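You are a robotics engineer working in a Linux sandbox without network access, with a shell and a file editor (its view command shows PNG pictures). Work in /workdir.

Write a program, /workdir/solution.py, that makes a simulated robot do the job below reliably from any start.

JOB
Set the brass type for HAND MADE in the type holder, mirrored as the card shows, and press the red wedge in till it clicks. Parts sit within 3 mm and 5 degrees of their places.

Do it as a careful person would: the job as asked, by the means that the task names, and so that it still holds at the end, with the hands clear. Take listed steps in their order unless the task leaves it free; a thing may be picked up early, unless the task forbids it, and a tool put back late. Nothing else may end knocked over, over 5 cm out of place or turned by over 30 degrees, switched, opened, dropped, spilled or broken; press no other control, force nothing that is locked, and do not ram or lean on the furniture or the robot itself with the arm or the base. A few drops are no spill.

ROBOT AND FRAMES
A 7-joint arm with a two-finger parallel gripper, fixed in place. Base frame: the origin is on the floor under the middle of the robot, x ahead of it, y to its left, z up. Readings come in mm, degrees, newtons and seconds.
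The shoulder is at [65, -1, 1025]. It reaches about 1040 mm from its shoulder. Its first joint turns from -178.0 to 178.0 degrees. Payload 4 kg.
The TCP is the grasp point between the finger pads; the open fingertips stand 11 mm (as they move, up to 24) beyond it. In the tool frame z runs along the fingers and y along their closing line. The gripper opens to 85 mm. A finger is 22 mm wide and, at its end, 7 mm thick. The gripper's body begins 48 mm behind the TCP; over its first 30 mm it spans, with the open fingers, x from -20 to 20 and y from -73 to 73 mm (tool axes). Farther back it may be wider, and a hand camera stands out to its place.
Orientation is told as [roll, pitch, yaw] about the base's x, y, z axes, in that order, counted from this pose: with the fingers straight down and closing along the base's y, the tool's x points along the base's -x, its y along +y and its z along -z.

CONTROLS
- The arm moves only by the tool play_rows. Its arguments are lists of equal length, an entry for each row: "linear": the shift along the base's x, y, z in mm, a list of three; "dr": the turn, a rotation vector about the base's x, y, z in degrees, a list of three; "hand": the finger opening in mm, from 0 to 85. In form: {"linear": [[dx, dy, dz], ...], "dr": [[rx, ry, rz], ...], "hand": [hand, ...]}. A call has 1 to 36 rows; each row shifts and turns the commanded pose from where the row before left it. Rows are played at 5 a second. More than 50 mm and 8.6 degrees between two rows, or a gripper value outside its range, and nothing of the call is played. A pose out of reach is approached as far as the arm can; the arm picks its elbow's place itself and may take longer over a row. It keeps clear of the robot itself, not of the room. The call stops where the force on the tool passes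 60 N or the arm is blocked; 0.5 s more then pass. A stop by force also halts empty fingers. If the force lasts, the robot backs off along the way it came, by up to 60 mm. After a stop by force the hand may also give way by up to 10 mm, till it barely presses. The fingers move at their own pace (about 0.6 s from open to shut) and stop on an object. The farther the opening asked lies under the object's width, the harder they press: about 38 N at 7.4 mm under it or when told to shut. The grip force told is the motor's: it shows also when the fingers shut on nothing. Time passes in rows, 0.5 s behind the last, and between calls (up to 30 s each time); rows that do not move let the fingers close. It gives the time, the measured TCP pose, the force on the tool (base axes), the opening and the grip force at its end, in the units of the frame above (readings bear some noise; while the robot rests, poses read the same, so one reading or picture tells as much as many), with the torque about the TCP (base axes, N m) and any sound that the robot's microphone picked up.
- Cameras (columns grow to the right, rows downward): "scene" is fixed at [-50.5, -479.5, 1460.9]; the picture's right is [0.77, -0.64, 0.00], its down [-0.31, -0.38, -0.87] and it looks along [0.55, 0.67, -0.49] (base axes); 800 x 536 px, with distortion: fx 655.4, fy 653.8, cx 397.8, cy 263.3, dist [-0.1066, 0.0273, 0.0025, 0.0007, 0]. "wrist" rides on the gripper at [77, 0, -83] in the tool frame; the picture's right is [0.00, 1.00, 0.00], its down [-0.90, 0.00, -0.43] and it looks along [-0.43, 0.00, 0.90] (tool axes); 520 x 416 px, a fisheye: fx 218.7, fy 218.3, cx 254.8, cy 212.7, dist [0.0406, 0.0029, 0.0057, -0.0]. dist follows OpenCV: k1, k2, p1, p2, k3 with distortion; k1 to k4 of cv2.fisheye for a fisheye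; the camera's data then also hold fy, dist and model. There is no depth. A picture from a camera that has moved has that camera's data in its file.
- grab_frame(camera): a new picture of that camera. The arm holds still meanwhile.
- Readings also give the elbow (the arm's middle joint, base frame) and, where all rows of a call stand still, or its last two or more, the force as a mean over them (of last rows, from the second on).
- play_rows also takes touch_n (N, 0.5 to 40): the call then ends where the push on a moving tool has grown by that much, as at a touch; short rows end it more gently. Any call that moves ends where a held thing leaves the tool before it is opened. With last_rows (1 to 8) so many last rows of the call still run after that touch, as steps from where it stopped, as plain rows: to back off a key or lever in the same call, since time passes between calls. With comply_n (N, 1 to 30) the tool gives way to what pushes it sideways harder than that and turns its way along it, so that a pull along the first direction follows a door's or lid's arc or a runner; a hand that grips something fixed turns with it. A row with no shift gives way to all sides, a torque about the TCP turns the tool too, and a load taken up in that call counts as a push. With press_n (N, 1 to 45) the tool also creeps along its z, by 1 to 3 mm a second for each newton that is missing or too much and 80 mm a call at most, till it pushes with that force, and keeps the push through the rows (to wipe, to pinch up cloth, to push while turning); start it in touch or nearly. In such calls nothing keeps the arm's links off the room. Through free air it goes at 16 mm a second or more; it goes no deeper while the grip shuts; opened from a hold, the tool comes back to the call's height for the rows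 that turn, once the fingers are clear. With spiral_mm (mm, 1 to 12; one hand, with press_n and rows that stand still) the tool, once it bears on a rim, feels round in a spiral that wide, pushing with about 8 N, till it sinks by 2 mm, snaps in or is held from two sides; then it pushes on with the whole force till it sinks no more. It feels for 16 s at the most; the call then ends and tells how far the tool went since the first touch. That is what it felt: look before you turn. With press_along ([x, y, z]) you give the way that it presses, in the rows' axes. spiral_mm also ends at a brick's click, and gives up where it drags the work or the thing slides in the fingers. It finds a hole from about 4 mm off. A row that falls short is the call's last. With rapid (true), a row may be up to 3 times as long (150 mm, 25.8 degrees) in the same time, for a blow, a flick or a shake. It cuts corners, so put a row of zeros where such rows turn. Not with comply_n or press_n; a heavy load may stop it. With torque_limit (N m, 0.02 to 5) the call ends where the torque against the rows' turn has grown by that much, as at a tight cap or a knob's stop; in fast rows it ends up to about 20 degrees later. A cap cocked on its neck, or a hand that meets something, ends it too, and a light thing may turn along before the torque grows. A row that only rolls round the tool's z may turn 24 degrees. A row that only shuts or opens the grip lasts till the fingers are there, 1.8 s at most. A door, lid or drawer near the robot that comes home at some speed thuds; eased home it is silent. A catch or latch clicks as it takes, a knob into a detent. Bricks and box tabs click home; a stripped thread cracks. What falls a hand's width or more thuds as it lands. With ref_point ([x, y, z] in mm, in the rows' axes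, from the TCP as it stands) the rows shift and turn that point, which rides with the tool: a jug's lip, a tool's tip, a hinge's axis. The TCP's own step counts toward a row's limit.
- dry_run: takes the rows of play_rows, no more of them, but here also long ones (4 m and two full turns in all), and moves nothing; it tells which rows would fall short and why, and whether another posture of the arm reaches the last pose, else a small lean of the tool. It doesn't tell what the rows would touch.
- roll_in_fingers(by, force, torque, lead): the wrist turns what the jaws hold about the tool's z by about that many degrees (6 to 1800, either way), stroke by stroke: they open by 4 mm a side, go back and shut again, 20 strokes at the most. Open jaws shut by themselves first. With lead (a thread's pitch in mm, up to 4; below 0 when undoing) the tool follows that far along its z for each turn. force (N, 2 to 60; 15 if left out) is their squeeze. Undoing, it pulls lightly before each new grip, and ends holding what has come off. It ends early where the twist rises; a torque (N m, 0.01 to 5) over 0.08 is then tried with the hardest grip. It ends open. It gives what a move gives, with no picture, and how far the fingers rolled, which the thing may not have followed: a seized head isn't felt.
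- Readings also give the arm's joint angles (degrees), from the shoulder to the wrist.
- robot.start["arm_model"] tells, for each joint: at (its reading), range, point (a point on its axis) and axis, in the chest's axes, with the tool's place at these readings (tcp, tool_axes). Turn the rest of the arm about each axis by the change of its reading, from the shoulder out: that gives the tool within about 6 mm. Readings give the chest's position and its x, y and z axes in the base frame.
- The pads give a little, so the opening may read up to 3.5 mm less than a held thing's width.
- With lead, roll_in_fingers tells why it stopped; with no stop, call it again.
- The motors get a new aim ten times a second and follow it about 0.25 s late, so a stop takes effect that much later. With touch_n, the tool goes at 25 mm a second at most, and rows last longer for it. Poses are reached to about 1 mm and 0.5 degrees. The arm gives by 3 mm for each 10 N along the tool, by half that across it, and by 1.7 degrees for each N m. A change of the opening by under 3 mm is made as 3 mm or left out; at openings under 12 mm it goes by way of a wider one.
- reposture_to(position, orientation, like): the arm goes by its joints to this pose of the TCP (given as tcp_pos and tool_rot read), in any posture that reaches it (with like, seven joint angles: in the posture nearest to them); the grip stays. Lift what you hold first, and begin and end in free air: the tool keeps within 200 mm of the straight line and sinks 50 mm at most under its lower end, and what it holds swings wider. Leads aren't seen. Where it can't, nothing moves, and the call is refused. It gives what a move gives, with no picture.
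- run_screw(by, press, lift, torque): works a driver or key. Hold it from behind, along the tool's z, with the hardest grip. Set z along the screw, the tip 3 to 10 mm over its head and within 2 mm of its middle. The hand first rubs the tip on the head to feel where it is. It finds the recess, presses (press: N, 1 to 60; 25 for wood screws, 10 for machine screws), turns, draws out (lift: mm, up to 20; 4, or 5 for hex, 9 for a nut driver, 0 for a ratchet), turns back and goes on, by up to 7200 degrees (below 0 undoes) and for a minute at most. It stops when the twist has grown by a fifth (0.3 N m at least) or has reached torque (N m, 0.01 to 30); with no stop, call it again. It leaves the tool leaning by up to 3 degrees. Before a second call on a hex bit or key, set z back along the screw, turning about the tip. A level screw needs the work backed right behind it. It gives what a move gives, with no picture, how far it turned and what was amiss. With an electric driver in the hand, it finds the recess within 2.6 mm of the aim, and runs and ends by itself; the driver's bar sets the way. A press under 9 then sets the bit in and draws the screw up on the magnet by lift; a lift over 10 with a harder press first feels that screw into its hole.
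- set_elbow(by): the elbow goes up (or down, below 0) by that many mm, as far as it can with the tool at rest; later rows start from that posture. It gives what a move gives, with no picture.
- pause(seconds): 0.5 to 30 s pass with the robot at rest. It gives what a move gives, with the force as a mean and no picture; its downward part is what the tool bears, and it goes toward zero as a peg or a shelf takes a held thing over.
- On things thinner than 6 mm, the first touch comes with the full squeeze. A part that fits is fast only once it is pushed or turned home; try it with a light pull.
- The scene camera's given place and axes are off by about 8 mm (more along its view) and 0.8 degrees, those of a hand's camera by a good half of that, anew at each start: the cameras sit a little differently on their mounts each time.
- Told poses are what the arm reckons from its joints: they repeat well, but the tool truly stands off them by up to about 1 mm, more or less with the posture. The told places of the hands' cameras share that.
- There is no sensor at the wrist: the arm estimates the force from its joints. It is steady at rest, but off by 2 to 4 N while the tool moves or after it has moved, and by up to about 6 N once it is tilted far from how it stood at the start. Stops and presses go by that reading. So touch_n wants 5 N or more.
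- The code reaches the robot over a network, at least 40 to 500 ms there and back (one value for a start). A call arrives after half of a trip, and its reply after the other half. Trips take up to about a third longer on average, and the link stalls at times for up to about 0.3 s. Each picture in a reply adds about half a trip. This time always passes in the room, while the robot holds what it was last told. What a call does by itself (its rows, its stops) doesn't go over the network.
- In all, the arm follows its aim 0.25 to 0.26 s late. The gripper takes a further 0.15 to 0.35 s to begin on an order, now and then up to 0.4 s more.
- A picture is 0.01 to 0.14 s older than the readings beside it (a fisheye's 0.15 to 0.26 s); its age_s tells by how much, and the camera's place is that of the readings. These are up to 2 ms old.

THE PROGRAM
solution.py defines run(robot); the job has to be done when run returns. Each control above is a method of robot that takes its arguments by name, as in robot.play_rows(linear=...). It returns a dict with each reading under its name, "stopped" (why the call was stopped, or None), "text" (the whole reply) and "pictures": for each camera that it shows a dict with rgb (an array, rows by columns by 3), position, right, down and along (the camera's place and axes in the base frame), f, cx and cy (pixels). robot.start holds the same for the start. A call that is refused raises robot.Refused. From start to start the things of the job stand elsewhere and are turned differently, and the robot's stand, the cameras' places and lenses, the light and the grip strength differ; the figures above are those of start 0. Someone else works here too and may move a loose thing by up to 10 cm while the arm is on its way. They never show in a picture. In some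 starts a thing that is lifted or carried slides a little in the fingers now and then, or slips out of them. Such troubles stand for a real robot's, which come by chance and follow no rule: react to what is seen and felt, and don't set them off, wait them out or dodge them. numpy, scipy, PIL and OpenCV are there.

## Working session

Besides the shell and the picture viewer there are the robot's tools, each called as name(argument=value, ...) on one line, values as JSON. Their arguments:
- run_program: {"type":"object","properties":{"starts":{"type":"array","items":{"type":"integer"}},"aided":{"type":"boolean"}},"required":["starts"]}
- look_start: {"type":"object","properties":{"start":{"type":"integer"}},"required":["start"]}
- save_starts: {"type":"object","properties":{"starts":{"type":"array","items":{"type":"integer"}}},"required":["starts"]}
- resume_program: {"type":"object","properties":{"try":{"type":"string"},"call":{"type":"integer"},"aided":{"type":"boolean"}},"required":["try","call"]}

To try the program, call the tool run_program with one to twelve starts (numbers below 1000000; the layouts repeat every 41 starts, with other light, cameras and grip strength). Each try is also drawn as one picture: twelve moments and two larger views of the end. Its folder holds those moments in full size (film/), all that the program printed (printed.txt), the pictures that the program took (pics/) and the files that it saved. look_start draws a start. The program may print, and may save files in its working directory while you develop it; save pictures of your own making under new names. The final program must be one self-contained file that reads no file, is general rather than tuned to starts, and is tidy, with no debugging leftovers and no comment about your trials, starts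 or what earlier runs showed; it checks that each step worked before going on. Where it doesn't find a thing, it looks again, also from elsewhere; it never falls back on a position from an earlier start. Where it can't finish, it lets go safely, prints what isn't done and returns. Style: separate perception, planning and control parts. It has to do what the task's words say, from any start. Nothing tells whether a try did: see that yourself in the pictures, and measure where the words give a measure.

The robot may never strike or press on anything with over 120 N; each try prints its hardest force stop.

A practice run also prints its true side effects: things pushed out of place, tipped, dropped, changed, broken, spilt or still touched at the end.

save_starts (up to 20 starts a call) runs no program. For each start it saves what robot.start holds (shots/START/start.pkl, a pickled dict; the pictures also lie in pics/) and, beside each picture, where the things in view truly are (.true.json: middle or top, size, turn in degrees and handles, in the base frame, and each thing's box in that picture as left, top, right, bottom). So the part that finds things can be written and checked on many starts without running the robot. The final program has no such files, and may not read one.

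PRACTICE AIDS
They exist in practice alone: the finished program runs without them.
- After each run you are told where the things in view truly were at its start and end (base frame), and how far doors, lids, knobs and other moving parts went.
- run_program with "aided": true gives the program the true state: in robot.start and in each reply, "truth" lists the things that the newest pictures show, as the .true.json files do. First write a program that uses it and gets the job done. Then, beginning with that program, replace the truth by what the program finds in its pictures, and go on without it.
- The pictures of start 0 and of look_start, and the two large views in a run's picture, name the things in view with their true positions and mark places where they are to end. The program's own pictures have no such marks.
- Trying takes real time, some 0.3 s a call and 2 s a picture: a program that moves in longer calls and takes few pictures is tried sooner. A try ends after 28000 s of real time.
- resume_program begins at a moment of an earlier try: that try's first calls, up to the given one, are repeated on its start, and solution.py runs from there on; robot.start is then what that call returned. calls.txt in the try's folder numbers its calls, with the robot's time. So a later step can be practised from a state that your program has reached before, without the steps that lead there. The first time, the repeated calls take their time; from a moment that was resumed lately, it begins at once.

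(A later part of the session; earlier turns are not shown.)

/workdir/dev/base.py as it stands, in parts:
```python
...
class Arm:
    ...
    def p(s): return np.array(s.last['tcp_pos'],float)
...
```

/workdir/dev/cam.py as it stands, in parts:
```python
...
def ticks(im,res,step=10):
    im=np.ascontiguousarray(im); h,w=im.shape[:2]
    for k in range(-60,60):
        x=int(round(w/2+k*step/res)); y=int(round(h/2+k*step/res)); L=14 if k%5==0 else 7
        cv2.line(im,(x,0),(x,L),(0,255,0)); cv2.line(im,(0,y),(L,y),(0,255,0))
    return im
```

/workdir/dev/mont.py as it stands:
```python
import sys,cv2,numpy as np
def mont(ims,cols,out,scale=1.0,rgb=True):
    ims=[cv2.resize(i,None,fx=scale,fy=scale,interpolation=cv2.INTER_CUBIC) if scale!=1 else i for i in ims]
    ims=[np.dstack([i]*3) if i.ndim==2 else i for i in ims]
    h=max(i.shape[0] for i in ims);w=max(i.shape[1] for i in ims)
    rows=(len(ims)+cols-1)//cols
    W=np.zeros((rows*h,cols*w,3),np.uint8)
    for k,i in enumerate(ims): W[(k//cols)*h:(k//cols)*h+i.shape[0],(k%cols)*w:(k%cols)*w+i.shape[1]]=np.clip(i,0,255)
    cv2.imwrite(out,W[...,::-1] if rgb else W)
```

run_program(starts=[0,2,5,10,15,24,31,39], aided=true)

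```text
start 0: the program ran to its end; ended at 116 s after 92 calls; force stops 0; side effects: none; picture: runs/007_start0/film.png
truly, at the start (base frame, mm): type holder middle [422.0, -24.0, 903.0], turned -79.0 degrees; letter h type block middle [437.0, 316.0, 902.0], turned -87.0 degrees; letter a type block middle [380.0, 424.0, 902.0], turned 94.0 degrees; letter n type block middle [493.0, 371.0, 902.0], turned -94.0 degrees; letter d type block middle [382.0, 262.0, 902.0], turned -88.0 degrees; blank type block middle [436.0, 424.0, 900.0], turned -85.0 degrees; letter m type block middle [494.0, 263.0, 902.0], turned -93.0 degrees; letter a type block middle [437.0, 370.0, 902.0], turned -86.0 degrees; letter d type block middle [492.0, 425.0, 902.0], turned 87.0 degrees; letter e type block middle [381.0, 316.0, 902.0], turned -2.0 degrees; locking wedge middle [447.0, 180.0, 893.0], turned -42.0 degrees; letter t type block middle [381.0, 370.0, 902.0], turned -93.0 degrees; type tray middle [437.0, 343.0, 889.0], turned -90.0 degrees; letter l type block middle [438.0, 262.0, 902.0], turned 92.0 degrees; letter k type block middle [493.0, 317.0, 902.0], turned -86.0 degrees
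truly, at the end (base frame, mm): type holder middle [422.0, -24.0, 903.0], turned -79.0 degrees; letter h type block middle [437.0, 316.0, 902.0], turned -87.0 degrees; letter a type block middle [380.0, 424.0, 902.0], turned 94.0 degrees; letter n type block middle [493.0, 371.0, 902.0], turned -94.0 degrees; letter d type block middle [382.0, 262.0, 902.0], turned -88.0 degrees; blank type block middle [436.0, 424.0, 900.0], turned -85.0 degrees; letter m type block middle [494.0, 263.0, 902.0], turned -93.0 degrees; letter a type block middle [437.0, 370.0, 902.0], turned -86.0 degrees; letter d type block middle [492.0, 425.0, 902.0], turned 87.0 degrees; letter e type block middle [381.0, 316.0, 902.0], turned -2.0 degrees; locking wedge middle [447.0, 180.0, 893.0], turned -42.0 degrees; setting card middle [586.0, -10.0, 945.0], turned -89.0 degrees; letter l type block middle [438.0, 262.0, 902.0], turned 92.0 degrees; letter k type block middle [493.0, 317.0, 902.0], turned -86.0 degrees; luggage tag blank middle [685.0, 130.0, 887.0], turned 2.0 degrees; type tray middle [437.0, 343.0, 889.0], turned -90.0 degrees
truly, parts that move: gauge lift key slides from 0 (shut) to 16 (open) mm: -0 at the start, -0 to -0 on the way, -0 at the end; burnisher switch turns from 0 (shut) to 50 (open) degrees: -0 at the start, -0 to -0 on the way, -0 at the end
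[0.3, 0, 0] [[436.9, 343.5, 1000.3], [437.0, 343.5, 1000.3], [437.7, 342.9, 1000.4], [437.6, 342.9, 1000.5], [438.2, 343.6, 1000.3], [438.2, 343.6, 1000.4], [439.3, 343.0, 1000.4]]
[0, 0.3, 0] [[439.2, 343.0, 1000.4], [439.0, 344.7, 1000.2], [439.0, 344.6, 1000.3], [439.0, 344.6, 1000.3], [439.0, 344.6, 1000.3], [439.0, 344.6, 1000.3], [438.6, 345.9, 1000.2]]
[0, 0, -0.3] [[438.7, 345.9, 1000.3], [438.8, 345.9, 999.1], [438.8, 345.9, 999.3], [438.8, 345.9, 999.2], [438.9, 345.8, 998.2], [438.9, 345.9, 998.3], [438.9, 345.9, 998.3]]
[0, 0, 0.7] [[438.9, 345.9, 998.3], [438.9, 345.9, 999.3], [438.7, 346.0, 1000.4], [438.7, 346.1, 1000.4], [439.0, 345.8, 1001.6], [438.8, 345.9, 1002.5], [438.8, 345.9, 1002.4]]
[-0.7, 0, 0] [[438.7, 345.8, 1002.3], [437.2, 345.6, 1002.4], [437.2, 345.6, 1002.4], [435.9, 345.4, 1002.6], [435.9, 345.3, 1002.4], [434.6, 345.4, 1002.7], [434.6, 345.4, 1002.5]]

start 2: the program ran to its end; ended at 49 s after 32 calls; force stops 0; side effects: none; picture: runs/007_start2/film.png
truly, at the start (base frame, mm): type holder middle [415.0, 390.0, 903.0], turned -44.0 degrees; letter h type block middle [197.0, 598.0, 902.0], turned -47.0 degrees; letter a type block middle [85.0, 644.0, 902.0], turned 134.0 degrees; letter n type block middle [205.0, 675.0, 902.0], turned -54.0 degrees; letter d type block middle [189.0, 521.0, 902.0], turned -48.0 degrees; blank type block middle [127.0, 680.0, 900.0], turned -45.0 degrees; letter m type block middle [275.0, 593.0, 902.0], turned -53.0 degrees; letter a type block middle [162.0, 639.0, 902.0], turned -46.0 degrees; letter d type block middle [170.0, 717.0, 902.0], turned 127.0 degrees; letter e type block middle [154.0, 562.0, 902.0], turned 38.0 degrees; locking wedge middle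 [374.0, 323.0, 893.0], turned -16.0 degrees; letter l type block middle [232.0, 557.0, 902.0], turned 132.0 degrees; setting card middle [493.0, 465.0, 945.0], turned -45.0 degrees; letter t type block middle [119.0, 603.0, 902.0], turned -53.0 degrees; letter k type block middle [240.0, 634.0, 902.0], turned -46.0 degrees; type tray middle [180.0, 619.0, 889.0], turned -50.0 degrees
truly, at the end (base frame, mm): type holder middle [415.0, 390.0, 903.0], turned -44.0 degrees; letter h type block middle [197.0, 598.0, 902.0], turned -47.0 degrees; letter a type block middle [85.0, 644.0, 902.0], turned 134.0 degrees; letter n type block middle [205.0, 675.0, 902.0], turned -54.0 degrees; letter d type block middle [189.0, 521.0, 902.0], turned -48.0 degrees; blank type block middle [127.0, 680.0, 900.0], turned -45.0 degrees; letter m type block middle [275.0, 593.0, 902.0], turned -53.0 degrees; letter a type block middle [162.0, 639.0, 902.0], turned -46.0 degrees; letter d type block middle [170.0, 717.0, 902.0], turned 127.0 degrees; letter e type block middle [154.0, 562.0, 902.0], turned 38.0 degrees; locking wedge middle [374.0, 323.0, 893.0], turned -16.0 degrees; setting card middle [493.0, 465.0, 945.0], turned -45.0 degrees; letter l type block middle [232.0, 557.0, 902.0], turned 132.0 degrees; burnisher switch middle [673.0, 567.0, 956.0], turned to -0.0 degrees (shut 0.0, open 50.0); luggage tag blank middle [463.0, 647.0, 887.0], turned 47.0 degrees; letter k type block middle [240.0, 634.0, 902.0], turned -46.0 degrees
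truly, parts that move: burnisher switch turns from 0 (shut) to 50 (open) degrees: -0 at the start, -0 to -0 on the way, -0 at the end

start 5: the program ran to its end; ended at 50 s after 32 calls; force stops 0; side effects: none; picture: runs/007_start5/film.png
truly, at the start (base frame, mm): type holder middle [388.0, 326.0, 903.0], turned -71.0 degrees; letter h type block middle [179.0, 603.0, 902.0], turned -42.0 degrees; letter a type block middle [63.0, 639.0, 902.0], turned 139.0 degrees; letter n type block middle [180.0, 681.0, 902.0], turned -49.0 degrees; letter d type block middle [178.0, 526.0, 902.0], turned -43.0 degrees; blank type block middle [102.0, 679.0, 900.0], turned -40.0 degrees; letter m type block middle [257.0, 605.0, 902.0], turned -48.0 degrees; letter a type block middle [141.0, 641.0, 902.0], turned -41.0 degrees; letter d type block middle [142.0, 719.0, 902.0], turned 132.0 degrees; letter e type block middle [140.0, 563.0, 902.0], turned 43.0 degrees; locking wedge middle [230.0, 434.0, 893.0], turned 11.0 degrees; letter l type block middle [217.0, 565.0, 902.0], turned 137.0 degrees; letter t type block middle [101.0, 601.0, 902.0], turned -48.0 degrees; type tray middle [160.0, 622.0, 889.0], turned -45.0 degrees; letter k type block middle [218.0, 643.0, 902.0], turned -41.0 degrees
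truly, at the end (base frame, mm): type holder middle [388.0, 326.0, 903.0], turned -71.0 degrees; letter h type block middle [179.0, 603.0, 902.0], turned -42.0 degrees; letter a type block middle [63.0, 639.0, 902.0], turned 139.0 degrees; letter d type block middle [178.0, 526.0, 902.0], turned -43.0 degrees; blank type block middle [102.0, 679.0, 900.0], turned -40.0 degrees; letter m type block middle [257.0, 605.0, 902.0], turned -48.0 degrees; letter a type block middle [141.0, 641.0, 902.0], turned -41.0 degrees; letter d type block middle [142.0, 719.0, 902.0], turned 132.0 degrees; letter e type block middle [140.0, 563.0, 902.0], turned 43.0 degrees; locking wedge middle [230.0, 434.0, 893.0], turned 11.0 degrees; letter l type block middle [217.0, 565.0, 902.0], turned 137.0 degrees; setting card middle [493.0, 464.0, 945.0], turned -45.0 degrees; type tray middle [160.0, 622.0, 889.0], turned -45.0 degrees; letter t type block middle [101.0, 601.0, 902.0], turned -48.0 degrees; luggage tag blank middle [463.0, 647.0, 887.0], turned 47.0 degrees; wooden edge slicker middle [335.0, 765.0, 897.0], turned -43.0 degrees
truly, parts that move: burnisher switch turns from 0 (shut) to 50 (open) degrees: -0 at the start, -0 to -0 on the way, -0 at the end

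start 10: the program ran to its end; ended at 49 s after 32 calls; force stops 0; side effects: none; picture: runs/007_start10/film.png
truly, at the start (base frame, mm): type holder middle [308.0, 329.0, 903.0], turned -51.0 degrees; letter h type block middle [133.0, 545.0, 902.0], turned -41.0 degrees; letter a type block middle [16.0, 580.0, 902.0], turned 140.0 degrees; letter n type block middle [132.0, 623.0, 902.0], turned -48.0 degrees; letter d type block middle [133.0, 468.0, 902.0], turned -42.0 degrees; blank type block middle [55.0, 620.0, 900.0], turned -39.0 degrees; letter m type block middle [210.0, 548.0, 902.0], turned -47.0 degrees; letter a type block middle [94.0, 583.0, 902.0], turned -40.0 degrees; letter d type block middle [93.0, 661.0, 902.0], turned 133.0 degrees; letter e type block middle [94.0, 505.0, 902.0], turned 44.0 degrees; locking wedge middle [240.0, 632.0, 893.0], turned 74.0 degrees; setting card middle [461.0, 432.0, 945.0], turned -46.0 degrees; letter l type block middle [171.0, 508.0, 902.0], turned 138.0 degrees; burnisher switch middle [638.0, 532.0, 956.0], turned to -0.0 degrees (shut 0.0, open 50.0); luggage tag blank middle [428.0, 612.0, 887.0], turned 47.0 degrees; letter k type block middle [171.0, 586.0, 902.0], turned -40.0 degrees
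truly, at the end (base frame, mm): type holder middle [308.0, 329.0, 903.0], turned -51.0 degrees; letter h type block middle [133.0, 545.0, 902.0], turned -41.0 degrees; letter a type block middle [16.0, 580.0, 902.0], turned 140.0 degrees; letter n type block middle [132.0, 623.0, 902.0], turned -48.0 degrees; letter d type block middle [133.0, 468.0, 902.0], turned -42.0 degrees; blank type block middle [55.0, 620.0, 900.0], turned -39.0 degrees; letter m type block middle [210.0, 548.0, 902.0], turned -47.0 degrees; letter a type block middle [94.0, 583.0, 902.0], turned -40.0 degrees; letter d type block middle [93.0, 661.0, 902.0], turned 133.0 degrees; letter e type block middle [94.0, 505.0, 902.0], turned 44.0 degrees; locking wedge middle [240.0, 632.0, 893.0], turned 74.0 degrees; letter k type block middle [171.0, 586.0, 902.0], turned -40.0 degrees; letter l type block middle [171.0, 508.0, 902.0], turned 138.0 degrees; wooden edge slicker middle [299.0, 729.0, 897.0], turned -43.0 degrees; luggage tag blank middle [428.0, 612.0, 887.0], turned 47.0 degrees; type tray middle [113.0, 564.0, 889.0], turned -44.0 degrees
truly, parts that move: burnisher switch turns from 0 (shut) to 50 (open) degrees: -0 at the start, -0 to -0 on the way, -0 at the end

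start 15: the program ran to its end; ended at 56 s after 32 calls; force stops 0; side effects: none; picture: runs/007_start15/film.png
truly, at the start (base frame, mm): type holder middle [453.0, 276.0, 903.0], turned 141.0 degrees; letter h type block middle [239.0, 509.0, 902.0], turned -19.0 degrees; letter a type block middle [118.0, 497.0, 902.0], turned 162.0 degrees; letter n type block middle [209.0, 581.0, 902.0], turned -26.0 degrees; letter d type block middle [268.0, 437.0, 902.0], turned -20.0 degrees; blank type block middle [138.0, 549.0, 900.0], turned -17.0 degrees; letter m type block middle [310.0, 541.0, 902.0], turned -25.0 degrees; letter a type block middle [189.0, 529.0, 902.0], turned -18.0 degrees; letter d type block middle [159.0, 601.0, 902.0], turned 155.0 degrees; letter e type block middle [218.0, 457.0, 902.0], turned 66.0 degrees; locking wedge middle [309.0, 296.0, 893.0], turned -104.0 degrees; letter t type block middle [168.0, 477.0, 902.0], turned -25.0 degrees; letter l type block middle [289.0, 489.0, 902.0], turned 160.0 degrees; type tray middle [214.0, 519.0, 889.0], turned -22.0 degrees; letter k type block middle [259.0, 561.0, 902.0], turned -18.0 degrees; setting card middle [563.0, 323.0, 945.0], turned -45.0 degrees
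truly, at the end (base frame, mm): type holder middle [453.0, 276.0, 903.0], turned 141.0 degrees; letter h type block middle [239.0, 509.0, 902.0], turned -19.0 degrees; letter a type block middle [118.0, 497.0, 902.0], turned 162.0 degrees; letter n type block middle [209.0, 581.0, 902.0], turned -26.0 degrees; letter d type block middle [268.0, 437.0, 902.0], turned -20.0 degrees; blank type block middle [138.0, 549.0, 900.0], turned -17.0 degrees; letter m type block middle [310.0, 541.0, 902.0], turned -25.0 degrees; letter a type block middle [189.0, 529.0, 902.0], turned -18.0 degrees; letter d type block middle [159.0, 601.0, 902.0], turned 155.0 degrees; letter e type block middle [218.0, 457.0, 902.0], turned 66.0 degrees; locking wedge middle [309.0, 296.0, 893.0], turned -104.0 degrees; setting card middle [563.0, 323.0, 945.0], turned -45.0 degrees; letter l type block middle [289.0, 489.0, 902.0], turned 160.0 degrees; letter t type block middle [168.0, 477.0, 902.0], turned -25.0 degrees; luggage tag blank middle [534.0, 506.0, 887.0], turned 47.0 degrees; type tray middle [214.0, 519.0, 889.0], turned -22.0 degrees
truly, parts that move: gauge lift key slides from 0 (shut) to 16 (open) mm: -0 at the start, -0 to -0 on the way, -0 at the end; burnisher switch turns from 0 (shut) to 50 (open) degrees: -0 at the start, -0 to -0 on the way, -0 at the end; burnishing wheel turns from 0 (shut) to 360 (open) degrees: 0 at the start, 0 to 0 on the way, 0 at the end

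start 24: the program ran to its end; ended at 49 s after 32 calls; force stops 0; side effects: none; picture: runs/007_start24/film.png
truly, at the start (base frame, mm): type holder middle [391.0, 5.0, 903.0], turned -81.0 degrees; letter h type block middle [493.0, 323.0, 902.0], turned -99.0 degrees; letter a type block middle [460.0, 440.0, 902.0], turned 82.0 degrees; letter n type block middle [559.0, 364.0, 902.0], turned -106.0 degrees; letter d type block middle [427.0, 281.0, 902.0], turned -100.0 degrees; blank type block middle [515.0, 428.0, 900.0], turned -97.0 degrees; letter m type block middle [537.0, 258.0, 902.0], turned -105.0 degrees; letter a type block middle [504.0, 375.0, 902.0], turned -98.0 degrees; letter d type block middle [570.0, 417.0, 902.0], turned 75.0 degrees; letter e type block middle [438.0, 334.0, 902.0], turned -14.0 degrees; locking wedge middle [331.0, 336.0, 893.0], turned -48.0 degrees; letter l type block middle [482.0, 270.0, 902.0], turned 80.0 degrees; letter t type block middle [449.0, 387.0, 902.0], turned -105.0 degrees; type tray middle [498.0, 349.0, 889.0], turned -102.0 degrees; letter k type block middle [548.0, 311.0, 902.0], turned -98.0 degrees; wooden edge slicker middle [677.0, 304.0, 897.0], turned -88.0 degrees
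truly, at the end (base frame, mm): type holder middle [391.0, 5.0, 903.0], turned -81.0 degrees; letter h type block middle [493.0, 323.0, 902.0], turned -99.0 degrees; letter a type block middle [460.0, 440.0, 902.0], turned 82.0 degrees; letter n type block middle [559.0, 364.0, 902.0], turned -106.0 degrees; letter d type block middle [427.0, 281.0, 902.0], turned -100.0 degrees; blank type block middle [515.0, 428.0, 900.0], turned -97.0 degrees; letter m type block middle [537.0, 258.0, 902.0], turned -105.0 degrees; letter a type block middle [504.0, 375.0, 902.0], turned -98.0 degrees; letter d type block middle [570.0, 417.0, 902.0], turned 75.0 degrees; letter e type block middle [438.0, 334.0, 902.0], turned -14.0 degrees; locking wedge middle [331.0, 336.0, 893.0], turned -48.0 degrees; letter l type block middle [482.0, 270.0, 902.0], turned 80.0 degrees; letter t type block middle [449.0, 387.0, 902.0], turned -105.0 degrees; type tray middle [498.0, 349.0, 889.0], turned -102.0 degrees; letter k type block middle [548.0, 311.0, 902.0], turned -98.0 degrees; wooden edge slicker middle [677.0, 304.0, 897.0], turned -88.0 degrees
truly, parts that move: gauge lift key slides from 0 (shut) to 16 (open) mm: -0 at the start, -0 to -0 on the way, -0 at the end

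start 31: the program ran to its end; ended at 50 s after 32 calls; force stops 0; side effects: none; picture: runs/007_start31/film.png
truly, at the start (base frame, mm): type holder middle [417.0, 361.0, 903.0], turned 127.0 degrees; letter h type block middle [213.0, 597.0, 902.0], turned -37.0 degrees; letter a type block middle [94.0, 622.0, 902.0], turned 144.0 degrees; letter n type block middle [207.0, 674.0, 902.0], turned -44.0 degrees; letter d type block middle [219.0, 519.0, 902.0], turned -38.0 degrees; blank type block middle [129.0, 665.0, 900.0], turned -35.0 degrees; letter m type block middle [290.0, 605.0, 902.0], turned -43.0 degrees; letter a type block middle [171.0, 631.0, 902.0], turned -36.0 degrees; letter d type block middle [165.0, 709.0, 902.0], turned 137.0 degrees; letter e type block middle [177.0, 553.0, 902.0], turned 48.0 degrees; locking wedge middle [270.0, 394.0, 893.0], turned -91.0 degrees; letter l type block middle [254.0, 562.0, 902.0], turned 142.0 degrees; letter t type block middle [135.0, 588.0, 902.0], turned -43.0 degrees; setting card middle [517.0, 448.0, 945.0], turned -46.0 degrees; type tray middle [192.0, 614.0, 889.0], turned -40.0 degrees
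truly, at the end (base frame, mm): type holder middle [417.0, 361.0, 903.0], turned 127.0 degrees; letter h type block middle [213.0, 597.0, 902.0], turned -37.0 degrees; letter a type block middle [94.0, 622.0, 902.0], turned 144.0 degrees; letter n type block middle [207.0, 674.0, 902.0], turned -44.0 degrees; letter d type block middle [219.0, 519.0, 902.0], turned -38.0 degrees; blank type block middle [129.0, 665.0, 900.0], turned -35.0 degrees; letter m type block middle [290.0, 605.0, 902.0], turned -43.0 degrees; letter a type block middle [171.0, 631.0, 902.0], turned -36.0 degrees; letter d type block middle [165.0, 709.0, 902.0], turned 137.0 degrees; letter e type block middle [177.0, 553.0, 902.0], turned 48.0 degrees; locking wedge middle [270.0, 394.0, 893.0], turned -91.0 degrees; setting card middle [517.0, 448.0, 945.0], turned -46.0 degrees; letter l type block middle [254.0, 562.0, 902.0], turned 142.0 degrees; letter t type block middle [135.0, 588.0, 902.0], turned -43.0 degrees; type tray middle [192.0, 614.0, 889.0], turned -40.0 degrees; letter k type block middle [248.0, 640.0, 902.0], turned -36.0 degrees
truly, parts that move: burnisher switch turns from 0 (shut) to 50 (open) degrees: -0 at the start, -0 to -0 on the way, -0 at the end

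start 39: the program ran to its end; ended at 45 s after 32 calls; force stops 0; side effects: none; picture: runs/007_start39/film.png
truly, at the start (base frame, mm): type holder middle [522.0, 289.0, 903.0], turned -26.0 degrees; letter h type block middle [325.0, 537.0, 902.0], turned -52.0 degrees; letter a type block middle [218.0, 595.0, 902.0], turned 129.0 degrees; letter n type block middle [341.0, 614.0, 902.0], turned -59.0 degrees; letter d type block middle [310.0, 461.0, 902.0], turned -53.0 degrees; blank type block middle [264.0, 626.0, 900.0], turned -50.0 degrees; letter m type block middle [402.0, 525.0, 902.0], turned -58.0 degrees; letter a type block middle [295.0, 582.0, 902.0], turned -51.0 degrees; letter d type block middle [310.0, 658.0, 902.0], turned 122.0 degrees; letter e type block middle [279.0, 506.0, 902.0], turned 33.0 degrees; locking wedge middle [332.0, 308.0, 893.0], turned -25.0 degrees; letter l type block middle [356.0, 493.0, 902.0], turned 127.0 degrees; letter k type block middle [371.0, 569.0, 902.0], turned -51.0 degrees; setting card middle [634.0, 394.0, 945.0], turned -45.0 degrees; type tray middle [310.0, 560.0, 889.0], turned -55.0 degrees; letter t type block middle [249.0, 550.0, 902.0], turned -58.0 degrees
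truly, at the end (base frame, mm): type holder middle [522.0, 289.0, 903.0], turned -26.0 degrees; letter h type block middle [325.0, 537.0, 902.0], turned -52.0 degrees; letter a type block middle [218.0, 595.0, 902.0], turned 129.0 degrees; letter n type block middle [341.0, 614.0, 902.0], turned -59.0 degrees; letter d type block middle [310.0, 461.0, 902.0], turned -53.0 degrees; blank type block middle [264.0, 626.0, 900.0], turned -50.0 degrees; letter m type block middle [402.0, 525.0, 902.0], turned -58.0 degrees; letter a type block middle [295.0, 582.0, 902.0], turned -51.0 degrees; letter d type block middle [310.0, 658.0, 902.0], turned 122.0 degrees; letter e type block middle [279.0, 506.0, 902.0], turned 33.0 degrees; locking wedge middle [332.0, 308.0, 893.0], turned -25.0 degrees; letter l type block middle [356.0, 493.0, 902.0], turned 127.0 degrees; setting card middle [634.0, 394.0, 945.0], turned -45.0 degrees; letter k type block middle [371.0, 569.0, 902.0], turned -51.0 degrees; type tray middle [310.0, 560.0, 889.0], turned -55.0 degrees; letter t type block middle [249.0, 550.0, 902.0], turned -58.0 degrees
truly, parts that move: gauge lift key slides from 0 (shut) to 16 (open) mm: -0 at the start, -0 to -0 on the way, -0 at the end; burnisher switch turns from 0 (shut) to 50 (open) degrees: -0 at the start, -0 to -0 on the way, -0 at the end
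```

```bash
cd /workdir; python3 -c "
import pickle,sys; sys.path.insert(0,'dev')
from mont import *; from cam import *
ims=[];im2=[]
for i in (2,5,10,15,24,31,39,0):
    L=pickle.load(open(f'runs/007_start{i}/log.pkl','rb'))
    D={l[0]:l[1]['pictures']['wrist'] for l in L[:-1]}
    ims+=[D[k]['rgb'] for k in ('s1','t1','h1','w0')]
mont(ims[:20],4,'pics/a.png',0.85)
L=pickle.load(open(f'runs/007_start0/log.pkl','rb'))
T=[t for t in L[-1][1] if 'block' in t['name']]
B=[l for l in L if l[0].startswith('b_')]
ims=[]
for l,t in zip(B,T):
    c=Cam(l[1]['pictures']['wrist']); ims.append(ticks(c.top(np.array(t['centre'][:2]+[913])+[3,0,0],t['yaw'],24,24,0.075),0.075,2))
mont(ims,6,'pics/b.png')
"
```

```text
(no output)
```

View /workdir/pics/a.png

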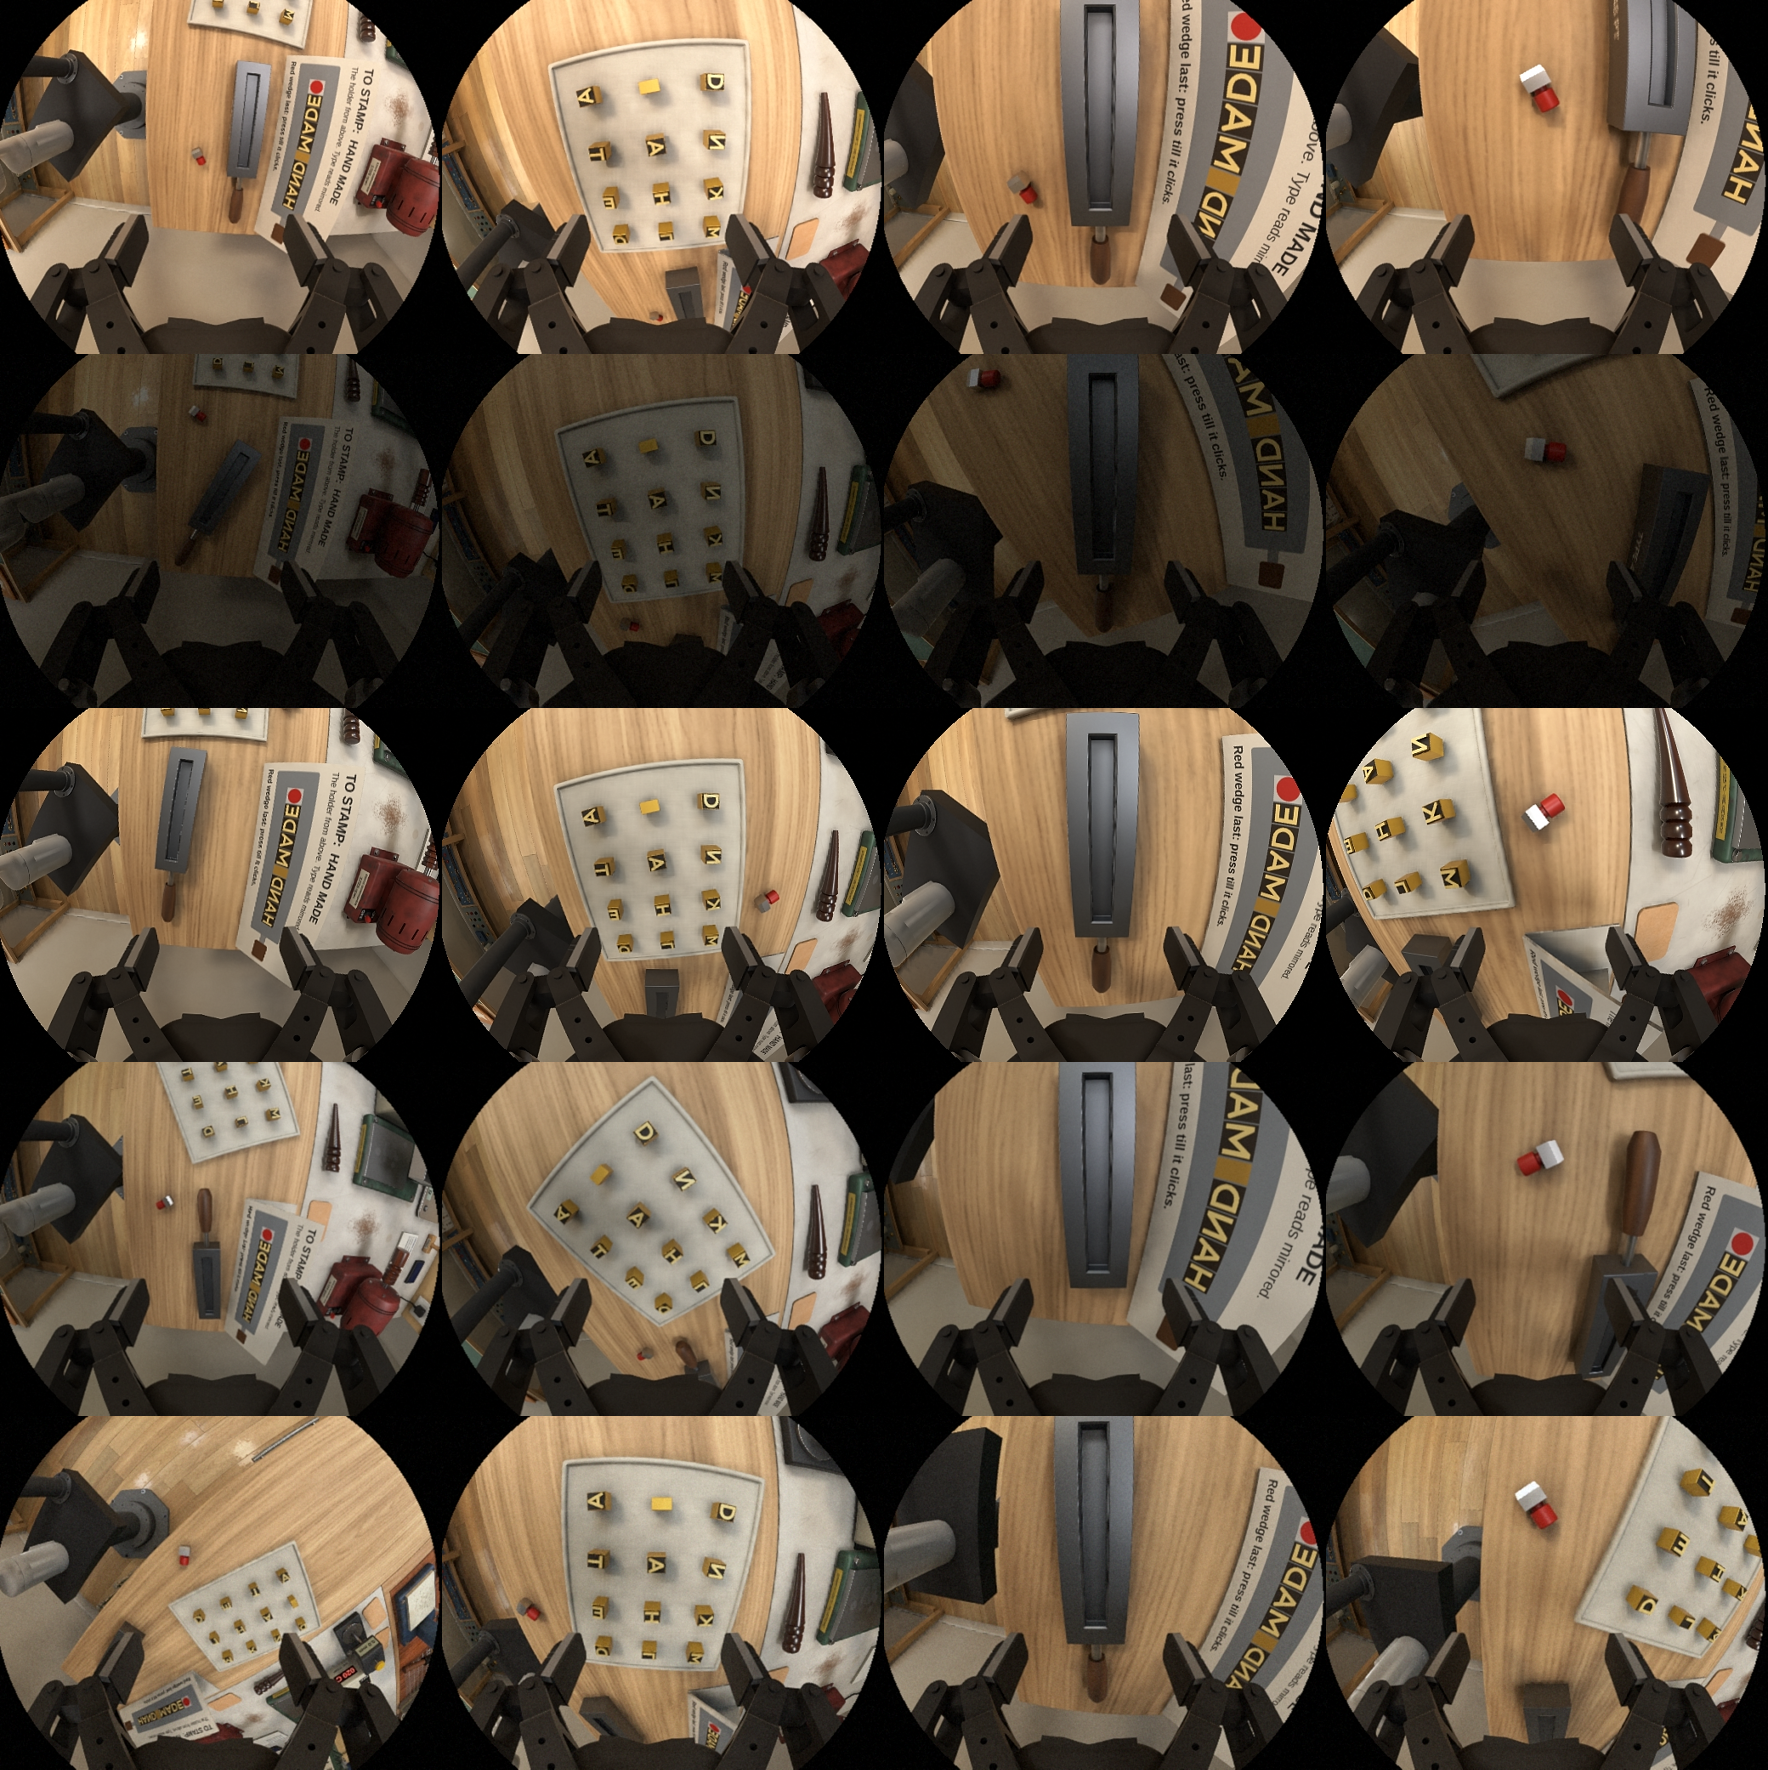

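View /workdir/pics/b.png

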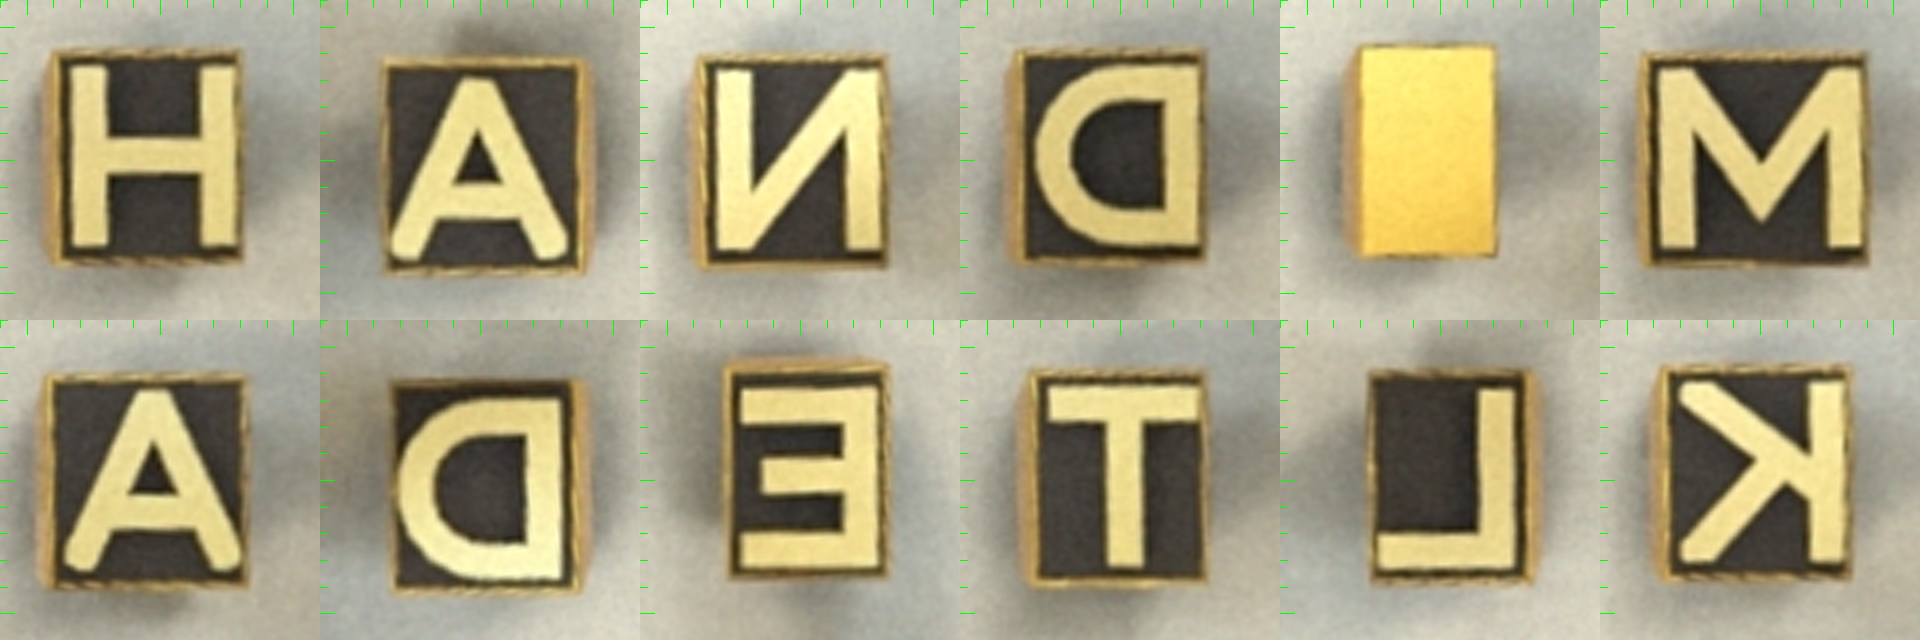

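```bash
cd /workdir; python3 -c "
import pickle,sys; sys.path.insert(0,'dev')
from mont import *; from cam import *
ims=[]
for i in range(41):
    s=pickle.load(open(f'shots/{i}/start.pkl','rb')); p=s['pictures']['wrist']; im=p['rgb']
    print(i,np.median(im[20:230,100:420].reshape(-1,3),0),np.percentile(im,99.5),p['f'],im.shape[:2],np.median(s['pictures']['scene']['rgb']),end=' |')
    if i%2: print()
    ims.append(im)
mont(ims,7,'pics/a.png',0.5)
L=pickle.load(open(f'runs/007_start5/log.pkl','rb'))
D={l[0]:l[1]['pictures']['wrist'] for l in L[:-1]}
print([(k,np.median(D[k]['rgb'][20:230,100:420])) for k in D])
mont([D[k]['rgb'].astype(float)*3.5 for k in ('s0','t4','h1')],3,'pics/b.png',1.25)
"
```

```text
0 [127. 107.  76.] 221.0 218.7 (416, 520) 91.0 |1 [121.  98.  68.] 191.0 218.7 (416, 520) 102.0 |
2 [174. 140.  95.] 252.0 218.7 (416, 520) 117.0 |3 [165. 126.  93.] 254.0 218.7 (416, 520) 88.0 |
4 [141. 113.  80.] 214.0 218.7 (416, 520) 84.0 |5 [63. 51. 33.] 101.0 218.7 (416, 520) 96.0 |
6 [127.  96.  67.] 217.0 218.7 (416, 520) 75.0 |7 [163. 125.  86.] 253.0 218.7 (416, 520) 94.0 |
8 [146. 109.  77.] 240.0 218.7 (416, 520) 86.0 |9 [100.  81.  55.] 177.0 218.7 (416, 520) 100.0 |
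10 [155. 126.  92.] 232.0 218.7 (416, 520) 96.0 |11 [158. 127.  88.] 249.0 218.7 (416, 520) 105.0 |
12 [142. 114.  78.] 247.0 218.7 (416, 520) 115.0 |13 [147. 120.  87.] 207.0 218.7 (416, 520) 98.0 |
14 [138. 108.  73.] 225.0 218.7 (416, 520) 98.0 |15 [155. 127.  93.] 232.0 218.7 (416, 520) 85.0 |
16 [171. 137. 103.] 252.0 218.7 (416, 520) 104.0 |17 [172. 135.  93.] 241.0 218.7 (416, 520) 104.0 |
18 [197. 161. 118.] 236.0 218.7 (416, 520) 99.0 |19 [142. 109.  74.] 245.0 218.7 (416, 520) 80.0 |
20 [151. 116.  81.] 236.0 218.7 (416, 520) 92.0 |21 [171. 137. 100.] 249.0 218.7 (416, 520) 101.0 |
22 [171. 132.  90.] 255.0 218.7 (416, 520) 98.0 |23 [152. 127.  88.] 237.0 218.7 (416, 520) 108.0 |
24 [189. 153. 108.] 243.0 218.7 (416, 520) 92.0 |25 [122.  99.  67.] 198.0 218.7 (416, 520) 108.0 |
26 [161. 132.  92.] 247.0 218.7 (416, 520) 103.0 |27 [138. 106.  71.] 231.0 218.7 (416, 520) 106.0 |
28 [128. 106.  76.] 204.0 218.7 (416, 520) 86.0 |29 [153. 119.  79.] 204.0 218.7 (416, 520) 93.0 |
30 [157. 123.  85.] 232.0 218.7 (416, 520) 123.0 |31 [161. 130.  90.] 230.0 218.7 (416, 520) 108.0 |
32 [199. 150.  95.] 255.0 218.7 (416, 520) 131.0 |33 [143. 109.  73.] 255.0 218.7 (416, 520) 83.0 |
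34 [160. 126.  85.] 255.0 218.7 (416, 520) 108.0 |35 [139. 107.  73.] 223.0 218.7 (416, 520) 93.0 |
36 [137. 116.  84.] 209.0 218.7 (416, 520) 103.0 |37 [202. 151. 101.] 255.0 218.7 (416, 520) 107.0 |
38 [124. 101.  75.] 187.0 218.7 (416, 520) 93.0 |39 [161. 119.  82.] 239.0 218.7 (416, 520) 100.0 |
40 [162. 130.  90.] 230.0 218.7 (416, 520) 106.0 |[('s0', np.float64(56.0)), ('s1', np.float64(42.0)), ('s2', np.float64(31.0)), ('t0', np.float64(63.0)), ('t1', np.float64(63.0)), ('t2', np.float64(58.0)), ('t3', np.float64(57.0)), ('t4', np.float64(58.0)), ('t5', np.float64(60.0)), ('h0', np.float64(39.0)), ('h1', np.float64(39.0)), ('h2', np.float64(36.0)), ('w0', np.float64(46.0))]
```

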